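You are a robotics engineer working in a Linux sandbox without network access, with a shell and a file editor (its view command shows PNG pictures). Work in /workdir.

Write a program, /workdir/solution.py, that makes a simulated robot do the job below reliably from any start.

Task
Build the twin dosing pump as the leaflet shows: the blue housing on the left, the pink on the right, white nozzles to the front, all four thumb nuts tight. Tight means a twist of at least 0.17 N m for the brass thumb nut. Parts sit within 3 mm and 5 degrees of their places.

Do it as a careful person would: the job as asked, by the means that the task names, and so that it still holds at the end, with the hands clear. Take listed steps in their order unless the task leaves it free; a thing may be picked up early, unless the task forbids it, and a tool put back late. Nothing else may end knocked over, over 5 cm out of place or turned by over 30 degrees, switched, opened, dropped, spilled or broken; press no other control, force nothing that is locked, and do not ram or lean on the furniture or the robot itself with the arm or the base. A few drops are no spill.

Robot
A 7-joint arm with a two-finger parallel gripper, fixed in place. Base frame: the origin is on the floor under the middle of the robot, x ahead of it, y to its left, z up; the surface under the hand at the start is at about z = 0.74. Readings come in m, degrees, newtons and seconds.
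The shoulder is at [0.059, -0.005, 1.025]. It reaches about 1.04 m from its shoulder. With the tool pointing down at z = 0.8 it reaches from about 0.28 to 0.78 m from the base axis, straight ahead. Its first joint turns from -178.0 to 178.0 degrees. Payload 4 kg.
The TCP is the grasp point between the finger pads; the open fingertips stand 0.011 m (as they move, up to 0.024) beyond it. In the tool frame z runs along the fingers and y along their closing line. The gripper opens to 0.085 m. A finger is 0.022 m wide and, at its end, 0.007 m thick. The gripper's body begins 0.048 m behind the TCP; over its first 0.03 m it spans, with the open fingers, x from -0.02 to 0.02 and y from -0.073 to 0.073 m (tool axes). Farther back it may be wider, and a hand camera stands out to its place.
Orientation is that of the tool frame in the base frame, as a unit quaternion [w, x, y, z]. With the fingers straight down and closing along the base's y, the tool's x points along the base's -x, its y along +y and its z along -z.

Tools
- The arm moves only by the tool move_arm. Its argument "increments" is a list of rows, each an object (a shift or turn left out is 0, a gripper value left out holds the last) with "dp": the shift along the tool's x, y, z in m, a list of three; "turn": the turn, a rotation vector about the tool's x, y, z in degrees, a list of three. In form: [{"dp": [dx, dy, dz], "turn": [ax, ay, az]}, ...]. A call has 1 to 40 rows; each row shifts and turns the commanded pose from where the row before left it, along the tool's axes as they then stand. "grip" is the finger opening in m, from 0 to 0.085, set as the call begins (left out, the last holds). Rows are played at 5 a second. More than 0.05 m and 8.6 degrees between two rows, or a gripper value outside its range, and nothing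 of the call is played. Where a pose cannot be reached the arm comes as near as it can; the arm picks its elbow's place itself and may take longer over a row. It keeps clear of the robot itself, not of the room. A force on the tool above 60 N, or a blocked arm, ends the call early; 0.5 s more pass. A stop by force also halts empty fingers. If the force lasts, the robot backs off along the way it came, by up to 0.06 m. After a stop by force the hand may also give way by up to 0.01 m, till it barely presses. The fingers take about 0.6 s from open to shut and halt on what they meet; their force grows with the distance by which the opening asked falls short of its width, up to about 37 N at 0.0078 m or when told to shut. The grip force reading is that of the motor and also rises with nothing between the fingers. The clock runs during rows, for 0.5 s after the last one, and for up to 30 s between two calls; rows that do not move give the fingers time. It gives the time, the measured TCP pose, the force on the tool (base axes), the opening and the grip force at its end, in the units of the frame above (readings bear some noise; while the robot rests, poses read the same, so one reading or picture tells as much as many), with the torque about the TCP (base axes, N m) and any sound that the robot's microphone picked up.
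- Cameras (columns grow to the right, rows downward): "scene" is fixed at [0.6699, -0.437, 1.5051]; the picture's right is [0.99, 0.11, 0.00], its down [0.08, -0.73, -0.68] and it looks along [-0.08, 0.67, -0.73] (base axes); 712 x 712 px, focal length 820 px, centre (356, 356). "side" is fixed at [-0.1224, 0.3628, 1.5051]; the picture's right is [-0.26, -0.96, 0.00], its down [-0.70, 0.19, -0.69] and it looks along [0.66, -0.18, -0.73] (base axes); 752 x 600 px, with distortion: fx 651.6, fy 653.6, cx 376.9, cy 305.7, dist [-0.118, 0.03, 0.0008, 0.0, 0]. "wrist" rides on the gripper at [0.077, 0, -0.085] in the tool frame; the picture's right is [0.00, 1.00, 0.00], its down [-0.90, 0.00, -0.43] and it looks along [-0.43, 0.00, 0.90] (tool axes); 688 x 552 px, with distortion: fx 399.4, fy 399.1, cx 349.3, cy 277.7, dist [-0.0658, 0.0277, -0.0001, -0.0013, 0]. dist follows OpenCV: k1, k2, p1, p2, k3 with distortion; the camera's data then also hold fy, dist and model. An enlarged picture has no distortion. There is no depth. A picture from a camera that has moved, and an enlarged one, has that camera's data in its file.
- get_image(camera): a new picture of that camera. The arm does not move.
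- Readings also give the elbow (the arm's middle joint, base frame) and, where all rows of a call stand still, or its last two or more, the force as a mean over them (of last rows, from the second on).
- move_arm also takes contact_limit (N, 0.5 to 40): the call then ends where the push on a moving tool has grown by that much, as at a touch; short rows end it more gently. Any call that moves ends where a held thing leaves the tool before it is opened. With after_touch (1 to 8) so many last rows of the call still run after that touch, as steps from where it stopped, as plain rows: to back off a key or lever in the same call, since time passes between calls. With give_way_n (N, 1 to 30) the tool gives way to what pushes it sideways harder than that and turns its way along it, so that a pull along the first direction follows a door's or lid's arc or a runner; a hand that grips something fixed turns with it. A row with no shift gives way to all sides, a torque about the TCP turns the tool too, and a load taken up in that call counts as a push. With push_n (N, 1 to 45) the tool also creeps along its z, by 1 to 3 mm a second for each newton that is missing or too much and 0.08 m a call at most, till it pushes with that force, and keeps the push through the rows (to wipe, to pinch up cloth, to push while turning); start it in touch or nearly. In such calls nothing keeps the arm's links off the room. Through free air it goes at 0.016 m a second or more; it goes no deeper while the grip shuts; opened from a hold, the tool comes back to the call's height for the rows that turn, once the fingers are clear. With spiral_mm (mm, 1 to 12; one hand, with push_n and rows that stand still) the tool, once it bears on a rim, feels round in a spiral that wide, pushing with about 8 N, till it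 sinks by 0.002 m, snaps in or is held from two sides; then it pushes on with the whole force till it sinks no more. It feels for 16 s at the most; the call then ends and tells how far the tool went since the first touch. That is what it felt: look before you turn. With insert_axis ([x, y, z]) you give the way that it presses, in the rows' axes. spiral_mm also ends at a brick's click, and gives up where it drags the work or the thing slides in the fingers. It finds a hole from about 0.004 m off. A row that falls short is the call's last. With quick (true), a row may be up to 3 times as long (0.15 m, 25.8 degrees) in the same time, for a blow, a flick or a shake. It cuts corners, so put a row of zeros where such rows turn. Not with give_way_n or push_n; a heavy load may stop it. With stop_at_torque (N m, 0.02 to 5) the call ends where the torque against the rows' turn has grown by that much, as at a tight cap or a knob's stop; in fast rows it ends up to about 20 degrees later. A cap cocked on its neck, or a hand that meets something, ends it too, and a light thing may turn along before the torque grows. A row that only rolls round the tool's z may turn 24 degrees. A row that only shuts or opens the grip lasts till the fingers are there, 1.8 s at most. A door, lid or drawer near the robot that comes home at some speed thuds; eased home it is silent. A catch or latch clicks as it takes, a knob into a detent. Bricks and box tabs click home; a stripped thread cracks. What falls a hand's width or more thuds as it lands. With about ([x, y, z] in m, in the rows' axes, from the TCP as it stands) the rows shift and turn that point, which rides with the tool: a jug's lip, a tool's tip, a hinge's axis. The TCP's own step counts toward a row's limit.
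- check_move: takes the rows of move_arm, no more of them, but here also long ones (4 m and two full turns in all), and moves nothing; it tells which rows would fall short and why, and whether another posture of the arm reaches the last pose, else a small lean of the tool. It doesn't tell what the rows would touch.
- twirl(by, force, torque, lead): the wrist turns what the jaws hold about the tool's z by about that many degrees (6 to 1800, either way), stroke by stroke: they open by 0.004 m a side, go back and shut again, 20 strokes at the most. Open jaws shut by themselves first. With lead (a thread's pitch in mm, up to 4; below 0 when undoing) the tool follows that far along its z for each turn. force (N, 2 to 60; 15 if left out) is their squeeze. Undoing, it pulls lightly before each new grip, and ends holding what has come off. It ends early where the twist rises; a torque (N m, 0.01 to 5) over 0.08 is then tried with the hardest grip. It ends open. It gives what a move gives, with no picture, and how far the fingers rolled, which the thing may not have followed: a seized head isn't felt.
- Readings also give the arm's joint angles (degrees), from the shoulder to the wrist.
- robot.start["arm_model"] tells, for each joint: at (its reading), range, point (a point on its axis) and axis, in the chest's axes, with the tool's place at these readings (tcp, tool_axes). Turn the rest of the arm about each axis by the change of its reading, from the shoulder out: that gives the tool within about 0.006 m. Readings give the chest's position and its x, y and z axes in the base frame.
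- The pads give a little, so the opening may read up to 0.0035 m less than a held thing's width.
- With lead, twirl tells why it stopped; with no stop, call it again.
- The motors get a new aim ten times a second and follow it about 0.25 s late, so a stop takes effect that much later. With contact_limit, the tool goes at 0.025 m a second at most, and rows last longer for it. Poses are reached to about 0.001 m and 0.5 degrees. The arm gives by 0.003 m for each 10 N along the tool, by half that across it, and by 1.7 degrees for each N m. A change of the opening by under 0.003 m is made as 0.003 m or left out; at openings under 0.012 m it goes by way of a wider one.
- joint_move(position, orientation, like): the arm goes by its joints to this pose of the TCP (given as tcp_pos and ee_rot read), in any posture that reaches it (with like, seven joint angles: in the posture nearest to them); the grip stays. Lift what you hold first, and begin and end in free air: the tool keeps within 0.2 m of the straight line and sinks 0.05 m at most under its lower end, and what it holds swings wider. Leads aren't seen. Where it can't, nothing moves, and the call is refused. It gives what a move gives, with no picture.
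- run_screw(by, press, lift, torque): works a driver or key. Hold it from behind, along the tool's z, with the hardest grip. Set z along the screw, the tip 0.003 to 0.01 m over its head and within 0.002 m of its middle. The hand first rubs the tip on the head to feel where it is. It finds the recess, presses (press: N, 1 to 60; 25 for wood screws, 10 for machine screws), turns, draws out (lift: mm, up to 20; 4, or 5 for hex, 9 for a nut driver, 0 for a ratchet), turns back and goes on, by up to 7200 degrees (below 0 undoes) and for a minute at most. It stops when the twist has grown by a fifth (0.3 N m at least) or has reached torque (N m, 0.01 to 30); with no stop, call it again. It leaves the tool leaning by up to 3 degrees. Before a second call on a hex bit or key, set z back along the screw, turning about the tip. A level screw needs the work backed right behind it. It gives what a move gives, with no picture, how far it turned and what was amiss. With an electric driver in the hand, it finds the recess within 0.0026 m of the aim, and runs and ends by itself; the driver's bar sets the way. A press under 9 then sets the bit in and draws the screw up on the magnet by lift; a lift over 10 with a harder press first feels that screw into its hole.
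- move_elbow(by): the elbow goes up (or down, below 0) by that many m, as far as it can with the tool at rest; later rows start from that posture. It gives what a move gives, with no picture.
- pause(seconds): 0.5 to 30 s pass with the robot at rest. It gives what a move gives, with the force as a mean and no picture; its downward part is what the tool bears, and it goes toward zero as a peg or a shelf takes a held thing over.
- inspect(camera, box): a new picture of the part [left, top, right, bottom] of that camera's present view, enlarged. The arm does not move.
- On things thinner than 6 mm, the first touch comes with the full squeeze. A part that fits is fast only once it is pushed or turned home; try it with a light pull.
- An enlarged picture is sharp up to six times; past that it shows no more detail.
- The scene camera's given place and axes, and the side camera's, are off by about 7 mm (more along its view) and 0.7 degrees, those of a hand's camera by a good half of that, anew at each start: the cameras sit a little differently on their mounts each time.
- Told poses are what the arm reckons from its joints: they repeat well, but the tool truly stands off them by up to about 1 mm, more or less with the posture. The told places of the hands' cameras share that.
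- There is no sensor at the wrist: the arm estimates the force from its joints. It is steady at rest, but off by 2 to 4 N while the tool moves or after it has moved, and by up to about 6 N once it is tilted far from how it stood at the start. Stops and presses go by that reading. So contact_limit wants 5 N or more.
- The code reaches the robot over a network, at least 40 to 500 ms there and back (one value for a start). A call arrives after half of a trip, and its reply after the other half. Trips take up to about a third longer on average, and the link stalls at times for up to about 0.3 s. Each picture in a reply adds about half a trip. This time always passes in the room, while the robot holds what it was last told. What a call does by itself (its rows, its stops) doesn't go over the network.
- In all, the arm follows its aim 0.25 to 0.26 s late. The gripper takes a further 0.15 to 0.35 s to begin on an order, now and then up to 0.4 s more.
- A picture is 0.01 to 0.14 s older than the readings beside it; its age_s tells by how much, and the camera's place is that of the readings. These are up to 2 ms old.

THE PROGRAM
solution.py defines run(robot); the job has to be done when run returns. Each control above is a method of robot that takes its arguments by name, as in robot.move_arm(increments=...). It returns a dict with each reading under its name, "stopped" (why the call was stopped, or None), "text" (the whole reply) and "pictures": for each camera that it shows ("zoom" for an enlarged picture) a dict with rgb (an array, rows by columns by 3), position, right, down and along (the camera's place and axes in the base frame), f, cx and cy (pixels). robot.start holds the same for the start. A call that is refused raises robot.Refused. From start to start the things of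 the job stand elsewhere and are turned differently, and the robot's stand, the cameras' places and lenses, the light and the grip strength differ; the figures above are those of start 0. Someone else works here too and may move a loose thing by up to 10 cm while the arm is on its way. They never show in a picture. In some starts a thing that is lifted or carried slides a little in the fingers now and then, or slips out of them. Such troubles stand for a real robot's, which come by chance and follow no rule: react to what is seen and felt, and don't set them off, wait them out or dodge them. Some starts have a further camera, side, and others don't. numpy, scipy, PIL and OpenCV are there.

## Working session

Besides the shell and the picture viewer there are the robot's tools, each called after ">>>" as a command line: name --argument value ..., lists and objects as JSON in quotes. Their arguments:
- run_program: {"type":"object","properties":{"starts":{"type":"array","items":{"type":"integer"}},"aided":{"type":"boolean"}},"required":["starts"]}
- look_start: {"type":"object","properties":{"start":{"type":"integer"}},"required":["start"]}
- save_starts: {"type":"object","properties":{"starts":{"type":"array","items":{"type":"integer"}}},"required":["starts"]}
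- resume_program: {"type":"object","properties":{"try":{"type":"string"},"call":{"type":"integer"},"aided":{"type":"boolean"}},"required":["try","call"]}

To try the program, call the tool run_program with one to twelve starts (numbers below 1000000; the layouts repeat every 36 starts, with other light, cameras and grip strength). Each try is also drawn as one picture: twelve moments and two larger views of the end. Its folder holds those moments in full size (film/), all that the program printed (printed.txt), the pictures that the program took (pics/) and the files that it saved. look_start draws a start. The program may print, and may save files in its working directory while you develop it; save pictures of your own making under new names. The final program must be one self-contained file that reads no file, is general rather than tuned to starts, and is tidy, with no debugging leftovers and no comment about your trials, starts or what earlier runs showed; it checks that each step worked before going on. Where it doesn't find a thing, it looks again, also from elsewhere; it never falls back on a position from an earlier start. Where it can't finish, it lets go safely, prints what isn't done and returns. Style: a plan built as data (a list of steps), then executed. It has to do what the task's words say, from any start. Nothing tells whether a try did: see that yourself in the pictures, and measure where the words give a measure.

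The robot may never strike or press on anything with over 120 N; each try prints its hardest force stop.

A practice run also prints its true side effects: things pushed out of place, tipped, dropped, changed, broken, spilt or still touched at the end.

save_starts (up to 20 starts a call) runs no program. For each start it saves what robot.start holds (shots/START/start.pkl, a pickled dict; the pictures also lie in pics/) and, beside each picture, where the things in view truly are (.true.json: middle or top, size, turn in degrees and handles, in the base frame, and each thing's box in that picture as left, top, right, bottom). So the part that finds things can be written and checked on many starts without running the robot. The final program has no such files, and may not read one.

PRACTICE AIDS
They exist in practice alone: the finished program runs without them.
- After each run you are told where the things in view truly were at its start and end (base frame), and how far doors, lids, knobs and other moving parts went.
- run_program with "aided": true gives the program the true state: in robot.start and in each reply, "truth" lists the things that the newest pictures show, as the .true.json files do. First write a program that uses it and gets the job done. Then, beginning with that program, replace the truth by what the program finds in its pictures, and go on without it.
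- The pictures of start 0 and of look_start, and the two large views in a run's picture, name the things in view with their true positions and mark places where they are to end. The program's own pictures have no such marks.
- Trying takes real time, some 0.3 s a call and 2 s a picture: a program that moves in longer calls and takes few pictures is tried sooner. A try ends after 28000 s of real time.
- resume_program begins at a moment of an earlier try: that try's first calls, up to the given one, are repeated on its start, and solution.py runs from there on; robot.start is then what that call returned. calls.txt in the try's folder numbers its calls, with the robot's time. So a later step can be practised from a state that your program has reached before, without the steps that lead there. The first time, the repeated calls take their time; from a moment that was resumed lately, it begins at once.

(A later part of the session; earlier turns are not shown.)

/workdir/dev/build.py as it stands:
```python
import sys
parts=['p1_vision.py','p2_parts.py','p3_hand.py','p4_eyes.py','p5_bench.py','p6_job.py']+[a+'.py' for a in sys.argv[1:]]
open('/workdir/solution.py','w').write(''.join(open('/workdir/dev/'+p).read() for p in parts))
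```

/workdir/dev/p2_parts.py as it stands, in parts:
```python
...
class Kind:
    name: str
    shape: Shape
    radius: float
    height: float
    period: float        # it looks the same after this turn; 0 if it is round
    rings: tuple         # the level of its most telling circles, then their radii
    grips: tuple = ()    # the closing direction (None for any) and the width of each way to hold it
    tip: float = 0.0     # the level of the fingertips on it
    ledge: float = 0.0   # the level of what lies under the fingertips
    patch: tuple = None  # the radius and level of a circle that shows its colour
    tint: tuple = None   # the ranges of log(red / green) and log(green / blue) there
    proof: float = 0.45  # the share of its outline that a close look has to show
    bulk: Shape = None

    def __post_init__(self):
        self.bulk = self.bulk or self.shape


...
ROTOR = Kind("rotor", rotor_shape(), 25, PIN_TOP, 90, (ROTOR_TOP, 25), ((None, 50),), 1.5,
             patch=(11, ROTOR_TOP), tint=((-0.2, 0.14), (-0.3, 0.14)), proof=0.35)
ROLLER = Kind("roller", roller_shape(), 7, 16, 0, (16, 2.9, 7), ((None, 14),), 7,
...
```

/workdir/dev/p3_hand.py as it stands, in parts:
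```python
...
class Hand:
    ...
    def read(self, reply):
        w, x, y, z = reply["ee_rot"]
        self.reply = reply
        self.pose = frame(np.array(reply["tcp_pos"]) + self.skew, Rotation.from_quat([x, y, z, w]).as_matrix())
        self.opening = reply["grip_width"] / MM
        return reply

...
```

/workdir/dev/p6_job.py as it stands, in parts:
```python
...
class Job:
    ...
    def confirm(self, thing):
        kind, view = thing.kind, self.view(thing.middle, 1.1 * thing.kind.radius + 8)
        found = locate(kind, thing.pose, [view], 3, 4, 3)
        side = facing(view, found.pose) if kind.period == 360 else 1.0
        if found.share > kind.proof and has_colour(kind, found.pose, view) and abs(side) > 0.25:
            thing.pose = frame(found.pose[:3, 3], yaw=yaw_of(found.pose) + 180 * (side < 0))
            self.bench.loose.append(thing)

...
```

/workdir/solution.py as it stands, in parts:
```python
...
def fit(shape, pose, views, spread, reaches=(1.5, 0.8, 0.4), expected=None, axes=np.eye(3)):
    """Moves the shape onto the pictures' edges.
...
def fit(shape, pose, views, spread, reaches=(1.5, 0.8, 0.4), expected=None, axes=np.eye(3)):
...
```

>>> run_program --starts '[2,9,14,27]'

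```text
start 2: the program ran to its end; ended at 99 s after 81 calls; force stops 0; side effects: none; picture: runs/019_start2/film.png
truly, at the start (base frame, m): pump drive middle [0.471, 0.177, 0.796], turned 38.0 degrees; rotor middle [0.384, 0.282, 0.759], turned -43.0 degrees; roller middle [0.324, 0.488, 0.752], turned 80.0 degrees; roller middle [0.22, 0.299, 0.748], turned 52.0 degrees; roller middle [0.274, 0.458, 0.752], turned 57.0 degrees; roller middle [0.258, 0.373, 0.752], turned 86.0 degrees; roller cage middle [0.441, 0.344, 0.751], turned -43.0 degrees; blue pump housing middle [0.48, 0.422, 0.775], turned -43.0 degrees; rotor middle [0.64, 0.011, 0.759], turned -43.0 degrees; roller middle [0.68, -0.17, 0.748], turned -156.0 degrees; roller middle [0.815, -0.041, 0.752], turned 50.0 degrees; roller middle [0.894, 0.052, 0.752], turned -137.0 degrees; roller middle [0.652, -0.14, 0.748], turned 98.0 degrees; roller cage middle [0.698, 0.073, 0.751], turned -43.0 degrees; pink pump housing middle [0.773, 0.116, 0.775], turned -43.0 degrees; brass thumb nut middle [0.37, 0.444, 0.75], turned -43.0 degrees
truly, at the end (base frame, m): pump drive middle [0.471, 0.177, 0.796], turned 38.0 degrees; rotor middle [0.384, 0.282, 0.759], turned -43.0 degrees; roller middle [0.324, 0.488, 0.752], turned 80.0 degrees; roller middle [0.22, 0.299, 0.748], turned 52.0 degrees; roller middle [0.274, 0.458, 0.752], turned 57.0 degrees; roller middle [0.258, 0.373, 0.752], turned 86.0 degrees; roller cage middle [0.441, 0.344, 0.751], turned -43.0 degrees; blue pump housing middle [0.48, 0.422, 0.775], turned -43.0 degrees; rotor middle [0.64, 0.011, 0.759], turned -43.0 degrees; roller middle [0.68, -0.17, 0.748], turned -156.0 degrees; roller middle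 [0.815, -0.041, 0.752], turned 50.0 degrees; roller middle [0.894, 0.052, 0.752], turned -137.0 degrees; roller middle [0.652, -0.14, 0.748], turned 98.0 degrees; roller cage middle [0.698, 0.073, 0.751], turned -43.0 degrees; pink pump housing middle [0.773, 0.116, 0.775], turned -43.0 degrees; brass thumb nut middle [0.37, 0.444, 0.75], turned -43.0 degrees

start 9: the program ran to its end; ended at 119 s after 96 calls; force stops 0; side effects: none; picture: runs/019_start9/film.png
truly, at the start (base frame, m): pump drive middle [0.439, -0.273, 0.796], turned -115.0 degrees; rotor middle [0.423, -0.068, 0.759], turned -89.0 degrees; roller middle [0.389, 0.1, 0.752], turned 106.0 degrees; roller middle [0.431, 0.113, 0.752], turned -30.0 degrees; roller middle [0.579, 0.102, 0.752], turned -56.0 degrees; roller middle [0.329, 0.061, 0.748], turned -128.0 degrees; roller cage middle [0.508, -0.067, 0.751], turned -89.0 degrees; blue pump housing middle [0.591, -0.041, 0.775], turned -89.0 degrees; rotor middle [0.415, -0.47, 0.759], turned -90.0 degrees; roller middle [0.298, -0.593, 0.748], turned -42.0 degrees; roller middle [0.34, -0.612, 0.748], turned -3.0 degrees; roller middle [0.516, -0.631, 0.752], turned -45.0 degrees; roller middle [0.422, -0.626, 0.752], turned -118.0 degrees; roller cage middle [0.5, -0.47, 0.751], turned -90.0 degrees; pink pump housing middle [0.583, -0.495, 0.775], turned -90.0 degrees; brass thumb nut middle [0.531, 0.053, 0.75], turned -89.0 degrees
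truly, at the end (base frame, m): pump drive middle [0.439, -0.273, 0.796], turned -115.0 degrees; rotor middle [0.423, -0.068, 0.759], turned -89.0 degrees; roller middle [0.389, 0.1, 0.752], turned 106.0 degrees; roller middle [0.431, 0.113, 0.752], turned -30.0 degrees; roller middle [0.579, 0.102, 0.752], turned -56.0 degrees; roller middle [0.329, 0.061, 0.748], turned -128.0 degrees; roller cage middle [0.508, -0.067, 0.751], turned -89.0 degrees; blue pump housing middle [0.591, -0.041, 0.775], turned -89.0 degrees; rotor middle [0.415, -0.47, 0.759], turned -90.0 degrees; roller middle [0.298, -0.593, 0.748], turned -42.0 degrees; roller middle [0.34, -0.612, 0.748], turned -3.0 degrees; roller middle [0.516, -0.631, 0.752], turned -45.0 degrees; roller middle [0.422, -0.626, 0.752], turned -118.0 degrees; roller cage middle [0.5, -0.47, 0.751], turned -90.0 degrees; pink pump housing middle [0.583, -0.495, 0.775], turned -90.0 degrees; brass thumb nut middle [0.531, 0.053, 0.75], turned -89.0 degrees

start 14: the program ran to its end; ended at 118 s after 94 calls; force stops 0; side effects: none; picture: runs/019_start14/film.png
truly, at the start (base frame, m): pump drive middle [0.459, -0.216, 0.796], turned -5.0 degrees; rotor middle [0.415, -0.02, 0.759], turned -90.0 degrees; roller middle [0.316, 0.068, 0.748], turned -41.0 degrees; roller middle [0.329, 0.012, 0.748], turned 9.0 degrees; roller middle [0.404, 0.159, 0.752], turned 14.0 degrees; roller middle [0.596, 0.163, 0.752], turned -175.0 degrees; roller cage middle [0.5, -0.02, 0.751], turned -90.0 degrees; blue pump housing middle [0.583, 0.005, 0.775], turned -90.0 degrees; rotor middle [0.415, -0.42, 0.759], turned -90.0 degrees; roller middle [0.303, -0.5, 0.748], turned -170.0 degrees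; roller middle [0.322, -0.562, 0.748], turned 75.0 degrees; roller middle [0.35, -0.466, 0.748], turned 47.0 degrees; roller middle [0.604, -0.587, 0.752], turned -47.0 degrees; roller cage middle [0.5, -0.42, 0.751], turned -90.0 degrees; pink pump housing middle [0.583, -0.445, 0.775], turned -90.0 degrees; brass thumb nut middle [0.525, 0.1, 0.75], turned -90.0 degrees
truly, at the end (base frame, m): pump drive middle [0.459, -0.216, 0.796], turned -5.0 degrees; rotor middle [0.415, -0.02, 0.759], turned -90.0 degrees; roller middle [0.316, 0.068, 0.748], turned -41.0 degrees; roller middle [0.329, 0.012, 0.748], turned 9.0 degrees; roller middle [0.404, 0.159, 0.752], turned 14.0 degrees; roller middle [0.596, 0.163, 0.752], turned -175.0 degrees; roller cage middle [0.5, -0.02, 0.751], turned -90.0 degrees; blue pump housing middle [0.583, 0.005, 0.775], turned -90.0 degrees; rotor middle [0.415, -0.42, 0.759], turned -90.0 degrees; roller middle [0.303, -0.5, 0.748], turned -170.0 degrees; roller middle [0.322, -0.562, 0.748], turned 75.0 degrees; roller middle [0.35, -0.466, 0.748], turned 47.0 degrees; roller middle [0.604, -0.587, 0.752], turned -47.0 degrees; roller cage middle [0.5, -0.42, 0.751], turned -90.0 degrees; pink pump housing middle [0.583, -0.445, 0.775], turned -90.0 degrees; brass thumb nut middle [0.525, 0.1, 0.75], turned -90.0 degrees

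start 27: the program ran to its end; ended at 96 s after 107 calls; force stops 0; side effects: none; picture: runs/019_start27/film.png
truly, at the start (base frame, m): pump drive middle [0.384, -0.234, 0.796], turned 31.0 degrees; rotor middle [0.365, -0.02, 0.759], turned -90.0 degrees; roller middle [0.301, 0.075, 0.748], turned 13.0 degrees; roller middle [0.416, 0.168, 0.752], turned 20.0 degrees; roller middle [0.543, 0.17, 0.752], turned 177.0 degrees; roller middle [0.279, 0.202, 0.748], turned -102.0 degrees; roller cage middle [0.45, -0.02, 0.751], turned -90.0 degrees; blue pump housing middle [0.533, 0.005, 0.775], turned -90.0 degrees; rotor middle [0.365, -0.42, 0.759], turned -90.0 degrees; roller middle [0.26, -0.544, 0.748], turned 176.0 degrees; roller middle [0.33, -0.578, 0.752], turned -21.0 degrees; roller middle [0.407, -0.585, 0.752], turned -11.0 degrees; roller middle [0.249, -0.491, 0.748], turned 63.0 degrees; roller cage middle [0.45, -0.42, 0.751], turned -90.0 degrees; pink pump housing middle [0.533, -0.445, 0.775], turned -90.0 degrees; brass thumb nut middle [0.462, 0.075, 0.75], turned -56.0 degrees
truly, at the end (base frame, m): pump drive middle [0.384, -0.234, 0.796], turned 31.0 degrees; rotor middle [0.365, -0.02, 0.759], turned -90.0 degrees; roller middle [0.301, 0.075, 0.748], turned 13.0 degrees; roller middle [0.416, 0.168, 0.752], turned 20.0 degrees; roller middle [0.543, 0.17, 0.752], turned 177.0 degrees; roller middle [0.279, 0.202, 0.748], turned -102.0 degrees; roller cage middle [0.45, -0.02, 0.751], turned -90.0 degrees; blue pump housing middle [0.533, 0.005, 0.775], turned -90.0 degrees; rotor middle [0.365, -0.42, 0.759], turned -90.0 degrees; roller middle [0.26, -0.544, 0.748], turned 176.0 degrees; roller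 middle [0.33, -0.578, 0.752], turned -21.0 degrees; roller middle [0.407, -0.585, 0.752], turned -11.0 degrees; roller middle [0.249, -0.491, 0.748], turned 63.0 degrees; roller cage middle [0.45, -0.42, 0.751], turned -90.0 degrees; pink pump housing middle [0.533, -0.445, 0.775], turned -90.0 degrees; brass thumb nut middle [0.462, 0.075, 0.75], turned -56.0 degrees
```

```bash
cd /workdir/runs; for d in 019_start*; do echo == $d $(stat -c %y $d/log.txt | cut -c12-19) $(stat -c %y $d/solution.py | cut -c12-19); grep -v "fit[0-9]\|confirm" $d/log.txt | cut -c1-200; done; python3 - <<'EOF'
import glob,re,collections
R=collections.defaultdict(list)
for f in glob.glob('019_start*/log.txt'):
    for l in open(f):
        m=re.search(r'fit(\d+) confirm (.*?) \[.*\] ([\d.]+)/(\d+)',l)
        if m: last=(m[2],float(m[3]),int(m[4]),f[9:11].strip('/'),m[1])
        m=re.search(r'   confirm .* (True|False)',l)
        if m: R[last[0],m[1]].append(last[1:])
for k,v in sorted(R.items()): print(k,len(v),sorted(v,reverse=k[1]=='False')[:7])
EOF
```

```text
== 019_start14 17:13:09 17:11:19
[51.5]    calibrate [0.22 0.55 0.75 0.35 0.49 0.27]
[51.5] calibrate [ 2.14 -1.56  5.79  0.03  0.09  0.18] cpu 0.8
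[55.5]    label_contrast -0.02
[55.5] find_front [ 459.76 -217.04  740.06] -4.7 cpu 0.0
[70.4]    facing -0.60
[75.6]    facing -0.20
[82.0]    facing -0.77
[110.9] survey trays 2 leaflet 1632 {'blue housing': 1, 'pink housing': 1, 'roller cage': 2, 'rotor': 2, 'roller': 8, 'thumb nut': 4} cpu 10.7
== 019_start2 17:12:51 17:11:19
[33.6]    calibrate [0.44 0.21 0.29 0.26 0.29 0.21]
[33.6] calibrate [-1.64  2.96 -6.84  0.19 -0.15  0.44] cpu 0.8
[37.8]    label_contrast -0.04
[37.8] find_front [469.51 176.98 739.77] 37.9 cpu 0.0
[52.1]    facing -0.60
[57.3]    facing -0.82
[92.0] survey trays 2 leaflet 1632 {'blue housing': 1, 'pink housing': 1, 'roller cage': 2, 'rotor': 2, 'roller': 8, 'thumb nut': 4} cpu 10.3
== 019_start27 17:13:08 17:11:19
[44.2]    calibrate [0.32 0.44 0.42 0.42 0.28 0.24]
[44.2] calibrate [-2.32  1.52 -4.64 -0.38 -0.28  0.21] cpu 0.7
[46.6]    label_contrast -0.00
[46.6] find_front [ 385.31 -233.85  739.96] 31.1 cpu 0.0
[59.0]    facing -0.60
[66.4]    facing -0.50
[90.3] survey trays 2 leaflet 1632 {'blue housing': 1, 'pink housing': 1, 'roller cage': 2, 'rotor': 2, 'roller': 8, 'thumb nut': 4} cpu 11.2
== 019_start9 17:13:18 17:11:19
[35.2]    calibrate [0.26 0.43 0.55 0.29 0.28 0.25]
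[35.2] calibrate [-0.67 -2.2   3.42 -0.22  0.4  -0.07] cpu 0.8
[47.0]    label_contrast 0.57
[47.0] find_front [ 438.04 -273.7   740.09] -114.6 cpu 0.0
[62.7]    facing -0.60
[70.0]    facing -0.21
[77.0]    facing -0.88
[112.0] survey trays 2 leaflet 1632 {'blue housing': 1, 'pink housing': 1, 'roller cage': 2, 'rotor': 2, 'roller': 8, 'thumb nut': 4} cpu 11.0
('blue housing', 'False') 2 [(0.93, 124, '14', '26'), (0.83, 199, '9', '31')]
('blue housing', 'True') 8 [(0.77, 192, '27', '27'), (0.83, 220, '2', '25'), (0.83, 220, '27', '23'), (0.84, 220, '14', '23'), (0.85, 220, '9', '25'), (0.9, 220, '2', '22'), (0.91, 220, '14', '32')]
('roller', 'False') 28 [(0.33, 94, '9', '48'), (0.3, 66, '9', '54'), (0.29, 93, '27', '24'), (0.28, 93, '27', '31'), (0.27, 94, '9', '55'), (0.27, 94, '27', '52'), (0.27, 94, '27', '32')]
('roller', 'True') 32 [(0.76, 94, '9', '18'), (0.8, 94, '2', '37'), (0.81, 94, '27', '20'), (0.81, 94, '9', '19'), (0.84, 94, '9', '27'), (0.85, 93, '14', '18'), (0.85, 94, '14', '24')]
('roller cage', 'False') 1 [(0.38, 112, '9', '15')]
('roller cage', 'True') 8 [(0.89, 157, '2', '32'), (0.96, 158, '27', '28'), (0.96, 159, '2', '15'), (0.96, 159, '27', '15'), (0.97, 157, '14', '33'), (0.97, 158, '9', '37'), (0.98, 159, '14', '15')]
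('rotor', 'False') 1 [(0.18, 171, '9', '45')]
('rotor', 'True') 8 [(0.73, 218, '2', '26'), (0.79, 219, '9', '32'), (0.79, 220, '14', '27'), (0.89, 220, '27', '48'), (0.93, 114, '27', '16'), (0.94, 219, '9', '16'), (0.94, 220, '2', '16')]
('thumb nut', 'False') 49 [(0.36, 104, '9', '21'), (0.34, 62, '14', '41'), (0.33, 58, '2', '43'), (0.27, 104, '9', '44'), (0.27, 104, '27', '39'), (0.27, 104, '2', '24'), (0.26, 104, '27', '51')]
('thumb nut', 'True') 16 [(0.71, 104, '9', '33'), (0.82, 104, '2', '30'), (0.86, 104, '2', '29'), (0.87, 104, '14', '29'), (0.89, 91, '27', '34'), (0.93, 104, '14', '37'), (0.96, 104, '2', '21')]
```

```bash
cd /workdir/dev && python3 - <<'EOF'
s=open('p2_parts.py').read()
s=s.replace("    proof: float = 0.45  # the share of its outline that a close look has to show\n","").replace(", proof=0.35)",")")
open('p2_parts.py','w').write(s)
s=open('p6_job.py').read()
s=s.replace("found.share > kind.proof","found.share > 0.5")
open('p6_job.py','w').write(s)
EOF
python3 build.py debug
```

```text
(no output)
```

>>> run_program --starts '[2,9,14,27,5,18,22,33]'

```text
start 2: the program ran to its end; ended at 796 s after 589 calls; force stops 0; side effects: none; picture: runs/020_start2/film.png
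truly, at the start (base frame, m): pump drive middle [0.471, 0.177, 0.796], turned 38.0 degrees; rotor middle [0.384, 0.282, 0.759], turned -43.0 degrees; roller middle [0.324, 0.488, 0.752], turned 80.0 degrees; roller middle [0.22, 0.299, 0.748], turned 52.0 degrees; roller middle [0.274, 0.458, 0.752], turned 57.0 degrees; roller middle [0.258, 0.373, 0.752], turned 86.0 degrees; roller cage middle [0.441, 0.344, 0.751], turned -43.0 degrees; blue pump housing middle [0.48, 0.422, 0.775], turned -43.0 degrees; rotor middle [0.64, 0.011, 0.759], turned -43.0 degrees; roller middle [0.68, -0.17, 0.748], turned -156.0 degrees; roller middle [0.815, -0.041, 0.752], turned 50.0 degrees; roller middle [0.894, 0.052, 0.752], turned -137.0 degrees; roller middle [0.652, -0.14, 0.748], turned 98.0 degrees; roller cage middle [0.698, 0.073, 0.751], turned -43.0 degrees; pink pump housing middle [0.773, 0.116, 0.775], turned -43.0 degrees; brass thumb nut middle [0.37, 0.444, 0.75], turned -43.0 degrees
truly, at the end (base frame, m): pump drive middle [0.471, 0.177, 0.796], turned 38.0 degrees; rotor middle [0.426, 0.143, 0.812], turned -51.0 degrees; roller middle [0.529, 0.222, 0.813], turned 51.0 degrees; roller middle [0.44, 0.154, 0.813], turned -64.0 degrees; roller middle [0.415, 0.157, 0.813], turned -102.0 degrees; roller middle [0.413, 0.131, 0.813], turned -23.0 degrees; roller cage middle [0.426, 0.143, 0.828], turned -51.0 degrees; blue pump housing middle [0.429, 0.139, 0.824], turned 37.0 degrees; rotor middle [0.515, 0.211, 0.812], turned 35.0 degrees; roller middle [0.525, 0.197, 0.813], turned -130.0 degrees; roller middle [0.5, 0.201, 0.813], turned -19.0 degrees; roller middle [0.504, 0.226, 0.813], turned 180.0 degrees; roller middle [0.437, 0.128, 0.813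], turned 107.0 degrees; roller cage middle [0.514, 0.212, 0.828], turned -54.0 degrees; pink pump housing middle [0.732, -0.237, 0.771], turned -60.0 degrees; brass thumb nut middle [0.37, 0.444, 0.75], turned -43.0 degrees
Stopped because the arm fell short of its aim.
Not done: pink housing, front thumb nut on the left, back thumb nut on the left, front thumb nut on the right, back thumb nut on the right

start 9: the program crashed; ended at 1089 s after 983 calls; force stops 0; side effects: pump pink nut is still touched; picture: runs/020_start9/film.png
truly, at the start (base frame, m): pump drive middle [0.439, -0.273, 0.796], turned -115.0 degrees; rotor middle [0.423, -0.068, 0.759], turned -89.0 degrees; roller middle [0.389, 0.1, 0.752], turned 106.0 degrees; roller middle [0.431, 0.113, 0.752], turned -30.0 degrees; roller middle [0.579, 0.102, 0.752], turned -56.0 degrees; roller middle [0.329, 0.061, 0.748], turned -128.0 degrees; roller cage middle [0.508, -0.067, 0.751], turned -89.0 degrees; blue pump housing middle [0.591, -0.041, 0.775], turned -89.0 degrees; rotor middle [0.415, -0.47, 0.759], turned -90.0 degrees; roller middle [0.298, -0.593, 0.748], turned -42.0 degrees; roller middle [0.34, -0.612, 0.748], turned -3.0 degrees; roller middle [0.516, -0.631, 0.752], turned -45.0 degrees; roller middle [0.422, -0.626, 0.752], turned -118.0 degrees; roller cage middle [0.5, -0.47, 0.751], turned -90.0 degrees; pink pump housing middle [0.583, -0.495, 0.775], turned -90.0 degrees; brass thumb nut middle [0.531, 0.053, 0.75], turned -89.0 degrees
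truly, at the end (base frame, m): pump drive middle [0.439, -0.273, 0.796], turned -115.0 degrees; rotor middle [0.463, -0.222, 0.812], turned -114.0 degrees; roller middle [0.47, -0.206, 0.813], turned 73.0 degrees; roller middle [0.479, -0.229, 0.813], turned -172.0 degrees; roller middle [0.446, -0.214, 0.813], turned -164.0 degrees; roller middle [0.456, -0.238, 0.813], turned -169.0 degrees; roller cage middle [0.463, -0.222, 0.828], turned -115.0 degrees; blue pump housing middle [0.458, -0.22, 0.824], turned -115.0 degrees; rotor middle [0.415, -0.324, 0.812], turned -114.0 degrees; roller middle [0.398, -0.317, 0.813], turned -24.0 degrees; roller middle [0.431, -0.331, 0.813], turned -149.0 degrees; roller cage middle [0.415, -0.324, 0.828], turned -113.0 degrees; pink pump housing middle [0.411, -0.322, 0.824], turned -114.0 degrees; brass thumb nut middle [0.448, -0.184, 0.851], turned -10.0 degrees; brass thumb nut middle [0.601, 0.053, 0.75], turned 78.0 degrees; brass thumb nut middle [0.535, -0.518, 0.891], turned -95.0 degrees
Stopped because the arm fell short of its aim.
Not done: back thumb nut on the left, front thumb nut on the right, back thumb nut on the right
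Traceback (most recent call last):
  File "solution.py", line 1499, in run
    job.withdraw()
    ~~~~~~~~~~~~^^
  File "solution.py", line 1485, in withdraw
    self.set_down()
    ~~~~~~~~~~~~~^^
  File "solution.py", line 1534, in g
    try: r = f(self, *a, **k)
             ~^^^^^^^^^^^^^^^
  File "solution.py", line 1379, in set_down
    self.hand.travel(raised(spot, 0.02) @ inverse(held.pose), self.level())
    ~~~~~~~~~~~~~~~~^^^^^^^^^^^^^^^^^^^^^^^^^^^^^^^^^^^^^^^^^^^^^^^^^^^^^^^
  File "solution.py", line 781, in travel
    self.run(self.route(goal, level), grip)
    ~~~~~~~~^^^^^^^^^^^^^^^^^^^^^^^^^^^^^^^
  File "solution.py", line 748, in run
    raise Trouble("the arm fell short of its aim")
<run_path>.Trouble: the arm fell short of its aim

start 14: the program crashed; ended at 898 s after 648 calls; force stops 0; side effects: pump blue nut is still touched; picture: runs/020_start14/film.png
truly, at the start (base frame, m): pump drive middle [0.459, -0.216, 0.796], turned -5.0 degrees; rotor middle [0.415, -0.02, 0.759], turned -90.0 degrees; roller middle [0.316, 0.068, 0.748], turned -41.0 degrees; roller middle [0.329, 0.012, 0.748], turned 9.0 degrees; roller middle [0.404, 0.159, 0.752], turned 14.0 degrees; roller middle [0.596, 0.163, 0.752], turned -175.0 degrees; roller cage middle [0.5, -0.02, 0.751], turned -90.0 degrees; blue pump housing middle [0.583, 0.005, 0.775], turned -90.0 degrees; rotor middle [0.415, -0.42, 0.759], turned -90.0 degrees; roller middle [0.303, -0.5, 0.748], turned -170.0 degrees; roller middle [0.322, -0.562, 0.748], turned 75.0 degrees; roller middle [0.35, -0.466, 0.748], turned 47.0 degrees; roller middle [0.604, -0.587, 0.752], turned -47.0 degrees; roller cage middle [0.5, -0.42, 0.751], turned -90.0 degrees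; pink pump housing middle [0.583, -0.445, 0.775], turned -90.0 degrees; brass thumb nut middle [0.525, 0.1, 0.75], turned -90.0 degrees
truly, at the end (base frame, m): pump drive middle [0.459, -0.216, 0.796], turned -5.0 degrees; rotor middle [0.404, -0.212, 0.812], turned -95.0 degrees; roller middle [0.405, -0.194, 0.813], turned -75.0 degrees; roller middle [0.422, -0.213, 0.813], turned -84.0 degrees; roller middle [0.514, -0.239, 0.813], turned -48.0 degrees; roller middle [0.517, -0.204, 0.813], turned -180.0 degrees; roller cage middle [0.404, -0.212, 0.828], turned -95.0 degrees; blue pump housing middle [0.403, -0.217, 0.824], turned -5.0 degrees; rotor middle [0.515, -0.221, 0.812], turned -5.0 degrees; roller middle [0.402, -0.23, 0.813], turned -146.0 degrees; roller middle [0.497, -0.22, 0.813], turned 38.0 degrees; roller middle [0.386, -0.21, 0.813], turned -46.0 degrees; roller middle [0.533, -0.223, 0.813], turned 63.0 degrees; roller cage middle [0.516, -0.221, 0.828], turned -95.0 degrees; pink pump housing middle [0.515, -0.226, 0.824], turned -5.0 degrees; brass thumb nut middle [0.458, -0.088, 0.891], turned -136.0 degrees
Stopped because the arm fell short of its aim.
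Not done: back thumb nut on the left, front thumb nut on the right, back thumb nut on the right
Traceback (most recent call last):
  File "solution.py", line 1499, in run
    job.withdraw()
    ~~~~~~~~~~~~^^
  File "solution.py", line 1485, in withdraw
    self.set_down()
    ~~~~~~~~~~~~~^^
  File "solution.py", line 1534, in g
    try: r = f(self, *a, **k)
             ~^^^^^^^^^^^^^^^
  File "solution.py", line 1379, in set_down
    self.hand.travel(raised(spot, 0.02) @ inverse(held.pose), self.level())
    ~~~~~~~~~~~~~~~~^^^^^^^^^^^^^^^^^^^^^^^^^^^^^^^^^^^^^^^^^^^^^^^^^^^^^^^
  File "solution.py", line 781, in travel
    self.run(self.route(goal, level), grip)
    ~~~~~~~~^^^^^^^^^^^^^^^^^^^^^^^^^^^^^^^
  File "solution.py", line 748, in run
    raise Trouble("the arm fell short of its aim")
<run_path>.Trouble: the arm fell short of its aim

start 27: the program crashed; ended at 897 s after 742 calls; force stops 0; side effects: pump blue nut is still touched; picture: runs/020_start27/film.png
truly, at the start (base frame, m): pump drive middle [0.384, -0.234, 0.796], turned 31.0 degrees; rotor middle [0.365, -0.02, 0.759], turned -90.0 degrees; roller middle [0.301, 0.075, 0.748], turned 13.0 degrees; roller middle [0.416, 0.168, 0.752], turned 20.0 degrees; roller middle [0.543, 0.17, 0.752], turned 177.0 degrees; roller middle [0.279, 0.202, 0.748], turned -102.0 degrees; roller cage middle [0.45, -0.02, 0.751], turned -90.0 degrees; blue pump housing middle [0.533, 0.005, 0.775], turned -90.0 degrees; rotor middle [0.365, -0.42, 0.759], turned -90.0 degrees; roller middle [0.26, -0.544, 0.748], turned 176.0 degrees; roller middle [0.33, -0.578, 0.752], turned -21.0 degrees; roller middle [0.407, -0.585, 0.752], turned -11.0 degrees; roller middle [0.249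, -0.491, 0.748], turned 63.0 degrees; roller cage middle [0.45, -0.42, 0.751], turned -90.0 degrees; pink pump housing middle [0.533, -0.445, 0.775], turned -90.0 degrees; brass thumb nut middle [0.462, 0.075, 0.75], turned -56.0 degrees
truly, at the end (base frame, m): pump drive middle [0.384, -0.234, 0.796], turned 31.0 degrees; rotor middle [0.336, -0.263, 0.812], turned -149.0 degrees; roller middle [0.327, -0.248, 0.813], turned -119.0 degrees; roller middle [0.448, -0.195, 0.813], turned -128.0 degrees; roller middle [0.423, -0.19, 0.813], turned 81.0 degrees; roller middle [0.442, -0.22, 0.813], turned -138.0 degrees; roller cage middle [0.433, -0.205, 0.828], turned -148.0 degrees; blue pump housing middle [0.339, -0.267, 0.825], turned 31.0 degrees; rotor middle [0.433, -0.205, 0.812], turned -148.0 degrees; roller middle [0.321, -0.273, 0.813], turned -167.0 degrees; roller middle [0.345, -0.279, 0.813], turned -49.0 degrees; roller middle [0.418, -0.215, 0.813], turned -19.0 degrees; roller middle [0.351, -0.254, 0.813], turned 41.0 degrees; roller cage middle [0.336, -0.264, 0.828], turned -59.0 degrees; pink pump housing middle [0.435, -0.209, 0.824], turned 31.0 degrees; brass thumb nut middle [0.37, -0.138, 0.889], turned -120.0 degrees
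Stopped because the arm fell short of its aim.
Not done: back thumb nut on the left, front thumb nut on the right, back thumb nut on the right
Traceback (most recent call last):
  File "solution.py", line 1499, in run
    job.withdraw()
    ~~~~~~~~~~~~^^
  File "solution.py", line 1485, in withdraw
    self.set_down()
    ~~~~~~~~~~~~~^^
  File "solution.py", line 1534, in g
    try: r = f(self, *a, **k)
             ~^^^^^^^^^^^^^^^
  File "solution.py", line 1379, in set_down
    self.hand.travel(raised(spot, 0.02) @ inverse(held.pose), self.level())
    ~~~~~~~~~~~~~~~~^^^^^^^^^^^^^^^^^^^^^^^^^^^^^^^^^^^^^^^^^^^^^^^^^^^^^^^
  File "solution.py", line 781, in travel
    self.run(self.route(goal, level), grip)
    ~~~~~~~~^^^^^^^^^^^^^^^^^^^^^^^^^^^^^^^
  File "solution.py", line 748, in run
    raise Trouble("the arm fell short of its aim")
<run_path>.Trouble: the arm fell short of its aim

start 5: the program crashed; ended at 1876 s after 4175 calls; force stops 0; side effects: pump pink nut is still touched; picture: runs/020_start5/film.png
truly, at the start (base frame, m): pump drive middle [0.467, -0.183, 0.796], turned -157.0 degrees; rotor middle [0.415, 0.03, 0.759], turned -90.0 degrees; roller middle [0.333, 0.199, 0.748], turned -140.0 degrees; roller middle [0.604, 0.229, 0.752], turned 41.0 degrees; roller middle [0.33, 0.123, 0.748], turned -63.0 degrees; roller middle [0.426, 0.217, 0.752], turned 86.0 degrees; roller cage middle [0.5, 0.03, 0.751], turned -90.0 degrees; blue pump housing middle [0.583, 0.055, 0.775], turned -90.0 degrees; rotor middle [0.415, -0.37, 0.759], turned -90.0 degrees; roller middle [0.511, -0.438, 0.752], turned 136.0 degrees; roller middle [0.335, -0.422, 0.748], turned -36.0 degrees; roller middle [0.563, -0.547, 0.752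], turned -101.0 degrees; roller middle [0.3, -0.475, 0.748], turned -113.0 degrees; roller cage middle [0.5, -0.37, 0.751], turned -90.0 degrees; pink pump housing middle [0.583, -0.395, 0.775], turned -90.0 degrees; brass thumb nut middle [0.525, 0.15, 0.75], turned -90.0 degrees
truly, at the end (base frame, m): pump drive middle [0.467, -0.183, 0.796], turned -157.0 degrees; rotor middle [0.519, -0.161, 0.812], turned -66.0 degrees; roller middle [0.422, -0.221, 0.813], turned 171.0 degrees; roller middle [0.408, -0.188, 0.813], turned 22.0 degrees; roller middle [0.526, -0.177, 0.813], turned -68.0 degrees; roller middle [0.512, -0.145, 0.813], turned 17.0 degrees; roller cage middle [0.518, -0.161, 0.828], turned -156.0 degrees; blue pump housing middle [0.517, -0.156, 0.824], turned -157.0 degrees; rotor middle [0.415, -0.204, 0.812], turned -157.0 degrees; roller middle [0.503, -0.168, 0.813], turned 114.0 degrees; roller middle [0.535, -0.153, 0.813], turned -58.0 degrees; roller middle [0.432, -0.197, 0.813], turned -126.0 degrees; roller middle [0.399, -0.212, 0.813], turned -149.0 degrees; roller cage middle [0.416, -0.204, 0.828], turned -66.0 degrees; pink pump housing middle [0.414, -0.2, 0.824], turned -157.0 degrees; brass thumb nut middle [0.533, -0.124, 0.851], turned -16.0 degrees
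Stopped because the arm fell short of its aim.
Not done: back thumb nut on the left, front thumb nut on the right, back thumb nut on the right
Traceback (most recent call last):
  File "solution.py", line 1499, in run
    job.withdraw()
    ~~~~~~~~~~~~^^
  File "solution.py", line 1485, in withdraw
    self.set_down()
    ~~~~~~~~~~~~~^^
  File "solution.py", line 1534, in g
    try: r = f(self, *a, **k)
             ~^^^^^^^^^^^^^^^
  File "solution.py", line 1379, in set_down
    self.hand.travel(raised(spot, 0.02) @ inverse(held.pose), self.level())
    ~~~~~~~~~~~~~~~~^^^^^^^^^^^^^^^^^^^^^^^^^^^^^^^^^^^^^^^^^^^^^^^^^^^^^^^
  File "solution.py", line 781, in travel
    self.run(self.route(goal, level), grip)
    ~~~~~~~~^^^^^^^^^^^^^^^^^^^^^^^^^^^^^^^
  File "solution.py", line 748, in run
    raise Trouble("the arm fell short of its aim")
<run_path>.Trouble: the arm fell short of its aim

start 18: the program crashed; ended at 1032 s after 1143 calls; force stops 0; side effects: pump pink nut is still touched; picture: runs/020_start18/film.png
truly, at the start (base frame, m): pump drive middle [0.408, -0.132, 0.796], turned 166.0 degrees; rotor middle [0.365, 0.08, 0.759], turned -90.0 degrees; roller middle [0.55, 0.257, 0.752], turned -157.0 degrees; roller middle [0.448, 0.19, 0.752], turned -96.0 degrees; roller middle [0.4, 0.322, 0.748], turned 91.0 degrees; roller middle [0.378, 0.161, 0.752], turned 74.0 degrees; roller cage middle [0.45, 0.08, 0.751], turned -90.0 degrees; blue pump housing middle [0.533, 0.105, 0.775], turned -90.0 degrees; rotor middle [0.365, -0.32, 0.759], turned -90.0 degrees; roller middle [0.449, -0.371, 0.752], turned -76.0 degrees; roller middle [0.397, -0.428, 0.752], turned 17.0 degrees; roller middle [0.354, -0.418, 0.752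], turned -38.0 degrees; roller middle [0.255, -0.498, 0.748], turned -132.0 degrees; roller cage middle [0.45, -0.32, 0.751], turned -90.0 degrees; pink pump housing middle [0.533, -0.345, 0.775], turned -90.0 degrees; brass thumb nut middle [0.496, 0.213, 0.75], turned 21.0 degrees
truly, at the end (base frame, m): pump drive middle [0.408, -0.132, 0.796], turned 166.0 degrees; rotor middle [0.354, -0.119, 0.812], turned -105.0 degrees; roller middle [0.358, -0.102, 0.813], turned 76.0 degrees; roller middle [0.337, -0.114, 0.813], turned 131.0 degrees; roller middle [0.349, -0.136, 0.813], turned 42.0 degrees; roller middle [0.468, -0.128, 0.813], turned 54.0 degrees; roller cage middle [0.354, -0.119, 0.828], turned -105.0 degrees; blue pump housing middle [0.464, -0.141, 0.824], turned 166.0 degrees; rotor middle [0.463, -0.146, 0.812], turned -13.0 degrees; roller middle [0.446, -0.142, 0.813], turned -132.0 degrees; roller middle [0.481, -0.15, 0.813], turned -41.0 degrees; roller middle [0.459, -0.163, 0.813], turned -8.0 degrees; roller cage middle [0.463, -0.146, 0.828], turned -104.0 degrees; pink pump housing middle [0.355, -0.114, 0.824], turned 166.0 degrees; brass thumb nut middle [0.496, 0.213, 0.75], turned 21.0 degrees; brass thumb nut middle [0.537, 0.2, 0.75], turned -90.0 degrees
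Stopped because the arm fell short of its aim.
Not done: back thumb nut on the left, front thumb nut on the right, back thumb nut on the right
Traceback (most recent call last):
  File "solution.py", line 1499, in run
    job.withdraw()
    ~~~~~~~~~~~~^^
  File "solution.py", line 1485, in withdraw
    self.set_down()
    ~~~~~~~~~~~~~^^
  File "solution.py", line 1534, in g
    try: r = f(self, *a, **k)
             ~^^^^^^^^^^^^^^^
  File "solution.py", line 1379, in set_down
    self.hand.travel(raised(spot, 0.02) @ inverse(held.pose), self.level())
    ~~~~~~~~~~~~~~~~^^^^^^^^^^^^^^^^^^^^^^^^^^^^^^^^^^^^^^^^^^^^^^^^^^^^^^^
  File "solution.py", line 781, in travel
    self.run(self.route(goal, level), grip)
    ~~~~~~~~^^^^^^^^^^^^^^^^^^^^^^^^^^^^^^^
  File "solution.py", line 748, in run
    raise Trouble("the arm fell short of its aim")
<run_path>.Trouble: the arm fell short of its aim

start 22: the program crashed; ended at 823 s after 797 calls; force stops 0; side effects: pump pink nut is still touched; picture: runs/020_start22/film.png
truly, at the start (base frame, m): pump drive middle [0.59, 0.215, 0.796], turned 114.0 degrees; rotor middle [0.414, 0.315, 0.759], turned -45.0 degrees; roller middle [0.424, 0.443, 0.752], turned 34.0 degrees; roller middle [0.214, 0.38, 0.748], turned 68.0 degrees; roller middle [0.282, 0.315, 0.748], turned 54.0 degrees; roller middle [0.376, 0.586, 0.748], turned 45.0 degrees; roller cage middle [0.474, 0.375, 0.751], turned -45.0 degrees; blue pump housing middle [0.515, 0.451, 0.775], turned -45.0 degrees; rotor middle [0.703, 0.052, 0.759], turned -50.0 degrees; roller middle [0.758, -0.062, 0.752], turned 17.0 degrees; roller middle [0.863, -0.061, 0.752], turned 58.0 degrees; roller middle [0.8, -0.096, 0.752], turned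 105.0 degrees; roller middle [0.709, -0.07, 0.748], turned -167.0 degrees; roller cage middle [0.768, 0.107, 0.751], turned -50.0 degrees; pink pump housing middle [0.848, 0.142, 0.775], turned -50.0 degrees; brass thumb nut middle [0.407, 0.477, 0.75], turned -45.0 degrees
truly, at the end (base frame, m): pump drive middle [0.59, 0.215, 0.796], turned 114.0 degrees; rotor middle [0.568, 0.266, 0.812], turned -66.0 degrees; roller middle [0.561, 0.283, 0.813], turned -17.0 degrees; roller middle [0.552, 0.259, 0.813], turned -28.0 degrees; roller middle [0.575, 0.25, 0.813], turned 22.0 degrees; roller middle [0.584, 0.273, 0.813], turned -49.0 degrees; roller cage middle [0.568, 0.266, 0.828], turned -66.0 degrees; blue pump housing middle [0.618, 0.166, 0.824], turned 114.0 degrees; rotor middle [0.613, 0.164, 0.812], turned -65.0 degrees; roller middle [0.621, 0.148, 0.813], turned 12.0 degrees; roller middle [0.63, 0.172, 0.813], turned 80.0 degrees; roller middle [0.597, 0.157, 0.813], turned 84.0 degrees; roller middle [0.606, 0.181, 0.813], turned -156.0 degrees; roller cage middle [0.614, 0.164, 0.828], turned -65.0 degrees; pink pump housing middle [0.572, 0.269, 0.824], turned 114.0 degrees; brass thumb nut middle [0.407, 0.477, 0.75], turned -45.0 degrees
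Stopped because the arm fell short of its aim.
Not done: back thumb nut on the left, front thumb nut on the right, back thumb nut on the right
Traceback (most recent call last):
  File "solution.py", line 1499, in run
    job.withdraw()
    ~~~~~~~~~~~~^^
  File "solution.py", line 1485, in withdraw
    self.set_down()
    ~~~~~~~~~~~~~^^
  File "solution.py", line 1534, in g
    try: r = f(self, *a, **k)
             ~^^^^^^^^^^^^^^^
  File "solution.py", line 1379, in set_down
    self.hand.travel(raised(spot, 0.02) @ inverse(held.pose), self.level())
    ~~~~~~~~~~~~~~~~^^^^^^^^^^^^^^^^^^^^^^^^^^^^^^^^^^^^^^^^^^^^^^^^^^^^^^^
  File "solution.py", line 781, in travel
    self.run(self.route(goal, level), grip)
    ~~~~~~~~^^^^^^^^^^^^^^^^^^^^^^^^^^^^^^^
  File "solution.py", line 748, in run
    raise Trouble("the arm fell short of its aim")
<run_path>.Trouble: the arm fell short of its aim

start 33: the program crashed; ended at 923 s after 1150 calls; force stops 0; side effects: pump blue nut is still touched; picture: runs/020_start33/film.png
truly, at the start (base frame, m): pump drive middle [0.608, 0.315, 0.796], turned 77.0 degrees; rotor middle [0.414, 0.385, 0.759], turned -45.0 degrees; roller middle [0.39, 0.641, 0.752], turned 4.0 degrees; roller middle [0.331, 0.354, 0.748], turned -55.0 degrees; roller middle [0.367, 0.462, 0.752], turned 14.0 degrees; roller middle [0.315, 0.547, 0.752], turned 22.0 degrees; roller cage middle [0.474, 0.445, 0.751], turned -45.0 degrees; blue pump housing middle [0.515, 0.522, 0.775], turned -45.0 degrees; rotor middle [0.692, 0.118, 0.759], turned -49.0 degrees; roller middle [0.809, 0.125, 0.752], turned 79.0 degrees; roller middle [0.687, -0.031, 0.748], turned -176.0 degrees; roller middle [0.81, -0.021, 0.752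], turned 31.0 degrees; roller middle [0.643, -0.006, 0.748], turned -133.0 degrees; roller cage middle [0.755, 0.174, 0.751], turned -49.0 degrees; pink pump housing middle [0.834, 0.21, 0.775], turned -49.0 degrees; brass thumb nut middle [0.424, 0.538, 0.75], turned 158.0 degrees
truly, at the end (base frame, m): pump drive middle [0.608, 0.315, 0.796], turned 77.0 degrees; rotor middle [0.621, 0.369, 0.812], turned -13.0 degrees; roller middle [0.603, 0.373, 0.813], turned -107.0 degrees; roller middle [0.579, 0.264, 0.813], turned -70.0 degrees; roller middle [0.625, 0.387, 0.813], turned -50.0 degrees; roller middle [0.617, 0.352, 0.813], turned -101.0 degrees; roller cage middle [0.621, 0.369, 0.828], turned -102.0 degrees; blue pump housing middle [0.601, 0.26, 0.824], turned 78.0 degrees; rotor middle [0.596, 0.26, 0.812], turned -102.0 degrees; roller middle [0.6, 0.278, 0.813], turned -140.0 degrees; roller middle [0.614, 0.256, 0.813], turned -88.0 degrees; roller middle [0.638, 0.366, 0.813], turned 82.0 degrees; roller middle [0.593, 0.243, 0.813], turned -143.0 degrees; roller cage middle [0.597, 0.26, 0.828], turned -12.0 degrees; pink pump housing middle [0.625, 0.369, 0.824], turned 77.0 degrees; brass thumb nut middle [0.433, 0.515, 0.891], turned 152.0 degrees
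Stopped because the arm fell short of its aim.
Not done: back thumb nut on the left, front thumb nut on the right, back thumb nut on the right
Traceback (most recent call last):
  File "solution.py", line 1499, in run
    job.withdraw()
    ~~~~~~~~~~~~^^
  File "solution.py", line 1485, in withdraw
    self.set_down()
    ~~~~~~~~~~~~~^^
  File "solution.py", line 1534, in g
    try: r = f(self, *a, **k)
             ~^^^^^^^^^^^^^^^
  File "solution.py", line 1379, in set_down
    self.hand.travel(raised(spot, 0.02) @ inverse(held.pose), self.level())
    ~~~~~~~~~~~~~~~~^^^^^^^^^^^^^^^^^^^^^^^^^^^^^^^^^^^^^^^^^^^^^^^^^^^^^^^
  File "solution.py", line 781, in travel
    self.run(self.route(goal, level), grip)
    ~~~~~~~~^^^^^^^^^^^^^^^^^^^^^^^^^^^^^^^
  File "solution.py", line 748, in run
    raise Trouble("the arm fell short of its aim")
<run_path>.Trouble: the arm fell short of its aim
```

```bash
cd /workdir/runs
for d in 020_start*; do echo == $d $(stat -c %y $d/log.txt | cut -c12-19); grep -c TROUBLE $d/log.txt; grep "TROUBLE\|STOPPED\|SOUND" $d/log.txt | head -3 | cut -c1-200; done; sed -n '/do pink housing/,$p' 020_start14/log.txt | grep -v "fit[0-9].*\(confirm\|follow_drive\)\|   confirm" | cut -c1-220 | head -60
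```

```text
== 020_start14 17:36:54
10
[829.6] TROUBLE in do the arm fell short of its aim
[869.8] TROUBLE in do the arm fell short of its aim
[873.1] TROUBLE in do the arm fell short of its aim
== 020_start18 17:41:09
11
[487.9] TROUBLE in do the roller is not where it was
[865.5] TROUBLE in do the arm fell short of its aim
[1004.5] TROUBLE in do the arm fell short of its aim
== 020_start2 17:31:13
10
[543.4] TROUBLE in do the roller is not where it was
[672.3] TROUBLE in do the arm fell short of its aim
[753.3] TROUBLE in do the arm fell short of its aim
== 020_start22 17:35:05
12
[568.0] TROUBLE in do the arm fell short of its aim
[582.9] TROUBLE in do the drive is not where it was
[773.7] TROUBLE in do the arm fell short of its aim
== 020_start27 17:40:48
12
[103.5] TROUBLE in do the rotor is not where it was
[550.6] TROUBLE in do the cage of the right rotor did not go on
[849.1] TROUBLE in do the arm fell short of its aim
== 020_start33 17:37:50
13
[153.9] TROUBLE in do the right rotor did not go on
[165.2] TROUBLE in do the right rotor did not go on
[667.4] STOPPED stopped in row 5: the held thing left the tool; the commanded pose is now the measured one [0.4, 0.2, -0.4] 0.0 [0.8454, 0.0985, 0.8017]
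== 020_start5 17:55:20
10
[856.0] TROUBLE in do the arm fell short of its aim
[1031.5] TROUBLE in do the arm fell short of its aim
[1437.1] TROUBLE in do the arm fell short of its aim
== 020_start9 17:40:16
11
[169.2] TROUBLE in do the rotor is not where it was
[909.8] TROUBLE in do the arm fell short of its aim
[1057.1] TROUBLE in set_down the arm fell short of its aim
[709.2] do pink housing DONE joints [-18.9, 33.6, 11.3, 87.1, -7.1, 59.5, 72.1] cpu 1.2
[709.2] hold thumb nut twist -0 tilt 0 rel [ 0.    0.   28.25] w 24.6 cost 0.0 cpu 0.1
[714.0]   fit180 look_at thumb nut [ 2.8   0.37  0.78  0.14  0.11 -0.08] 1.00/104 [ 525.7 -541.5  745.2] 10.0
[714.0] hold thumb nut twist -1 tilt 0 rel [ 0.    0.   28.25] w 24.6 cost 0.0 cpu 0.1
[718.1]   fit181 look_at thumb nut [-0.23  0.    0.64  0.09  0.04  0.  ] 0.99/104 [ 525.5 -541.5  745.1] 10.0
[721.6] feel left 0.2 [0.0, -1.6, -0.2]  cpu 0.0
[723.9] set_grip 0 -> 24.4 38.6 N [1.2, -1.7, 1.0] cpu 0.0
[725.6]   fit182 locate_held thumb nut [ 0.36 -0.03 -0.4  -0.37  0.07  0.33] 0.99/87 [ 525.4 -541.9  775.3] 9.5
[730.8]   fit183 locate_held thumb nut [ 0.04  0.04 -0.02 -0.01  0.07  0.1 ] 0.95/87 [ 372.5 -238.9  874.2] 114.9
[733.4]   fit185 locate_held thumb nut [-0.02 -0.02  0.02  0.02 -0.04 -0.01] 0.97/87 [ 372.3 -238.4  858.5] 114.9
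[737.8] feel left 0.8 [-1.4, 0.0, 0.2] STOP cpu 0.0
[737.8] landed front thumb nut on the left Landing(yaw=np.int64(120), drop=0, cost=0.027016366647706038) -1.06 [-1.4, 0.0, 0.2]
[746.5] twirl 150.0 2 None [-9.7, 27.1, 38.2, 112.3, -22.2, 47.8, -34.3] [0.6, -0.9, -1.0]
[748.9] set_grip 34.6 -> 34.4 0.2 N [0.6, -0.8, -0.8] cpu 0.0
[748.9]   fit187 screw thumb nut [ -0.43  -1.17   0.19   0.06  -0.04 -10.85] 0.99/104 [ 372.7 -239.7  847.5] 104.1
[748.9]   fit188 follow_part thumb nut [-0.    0.14 -0.04 -0.01 -0.01  0.  ] 0.99/104 [ 372.6 -239.5  847.4] 104.1
[748.9] seat front thumb nut on the left [ -0.23  -0.54   5.17   0.     0.   108.98]
[819.5] twirl 900.0 6 None [-8.7, 28.3, 40.3, 111.6, -24.0, 49.4, -66.3] [-0.6, -0.6, -0.3]
[822.0] set_grip 34.6 -> 34.4 0.1 N [-0.4, -0.8, -0.5] cpu 0.0
[822.0]   fit189 screw thumb nut [-0.24  0.35  0.24  0.01 -0.04 -6.06] 1.00/104 [ 372.4 -239.2  845.2] 98.0
[822.0]   fit190 follow_part thumb nut [-0.02 -0.01  0.03 -0.   -0.01  0.  ] 1.00/104 [ 372.4 -239.2  845.2] 98.0
[822.0] seat front thumb nut on the left [ -0.49  -0.2    2.93   0.     0.   102.92]
[829.6] TROUBLE in do the arm fell short of its aim
[832.1] do front thumb nut on the left DONE joints [5.0, 83.3, 123.1, 111.0, -69.8, 117.8, -175.3] cpu 0.0
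[833.1] hold thumb nut twist 133 tilt 0 rel [ 0.    0.   28.25] w 24.6 cost 1.4 cpu 0.3
[846.2]   fit191 look_at thumb nut [-2.25  0.42  0.5  -0.07 -0.1  -0.07] 1.00/104 [524.7  99.2 745.1] 10.0
[846.2] hold thumb nut twist 133 tilt 0 rel [ 0.    0.   28.25] w 24.6 cost 1.4 cpu 0.3
[859.0]   fit192 look_at thumb nut [-0.07  0.08  0.33 -0.04 -0.07 -0.01] 1.00/104 [524.7  99.3 744.9] 9.9
[862.5] feel left 0.6 [-1.2, -1.7, -0.1]  cpu 0.0
[864.8] set_grip 0 -> 24.8 39.0 N [-1.1, -1.7, -0.3] cpu 0.0
[866.6]   fit193 locate_held thumb nut [ 0.5   0.73 -0.27 -0.11  0.09 -0.27] 1.00/86 [524.5 100.  775.3] 10.2
[869.8] TROUBLE in do the arm fell short of its aim
[873.1] TROUBLE in do the arm fell short of its aim
[876.4] TROUBLE in do the arm fell short of its aim
[879.7] TROUBLE in do the arm fell short of its aim
[883.0] TROUBLE in do the arm fell short of its aim
[886.3] TROUBLE in do the arm fell short of its aim
[889.5] TROUBLE in do the arm fell short of its aim
[892.8] TROUBLE in do the arm fell short of its aim
[898.2] TROUBLE in set_down the arm fell short of its aim
```

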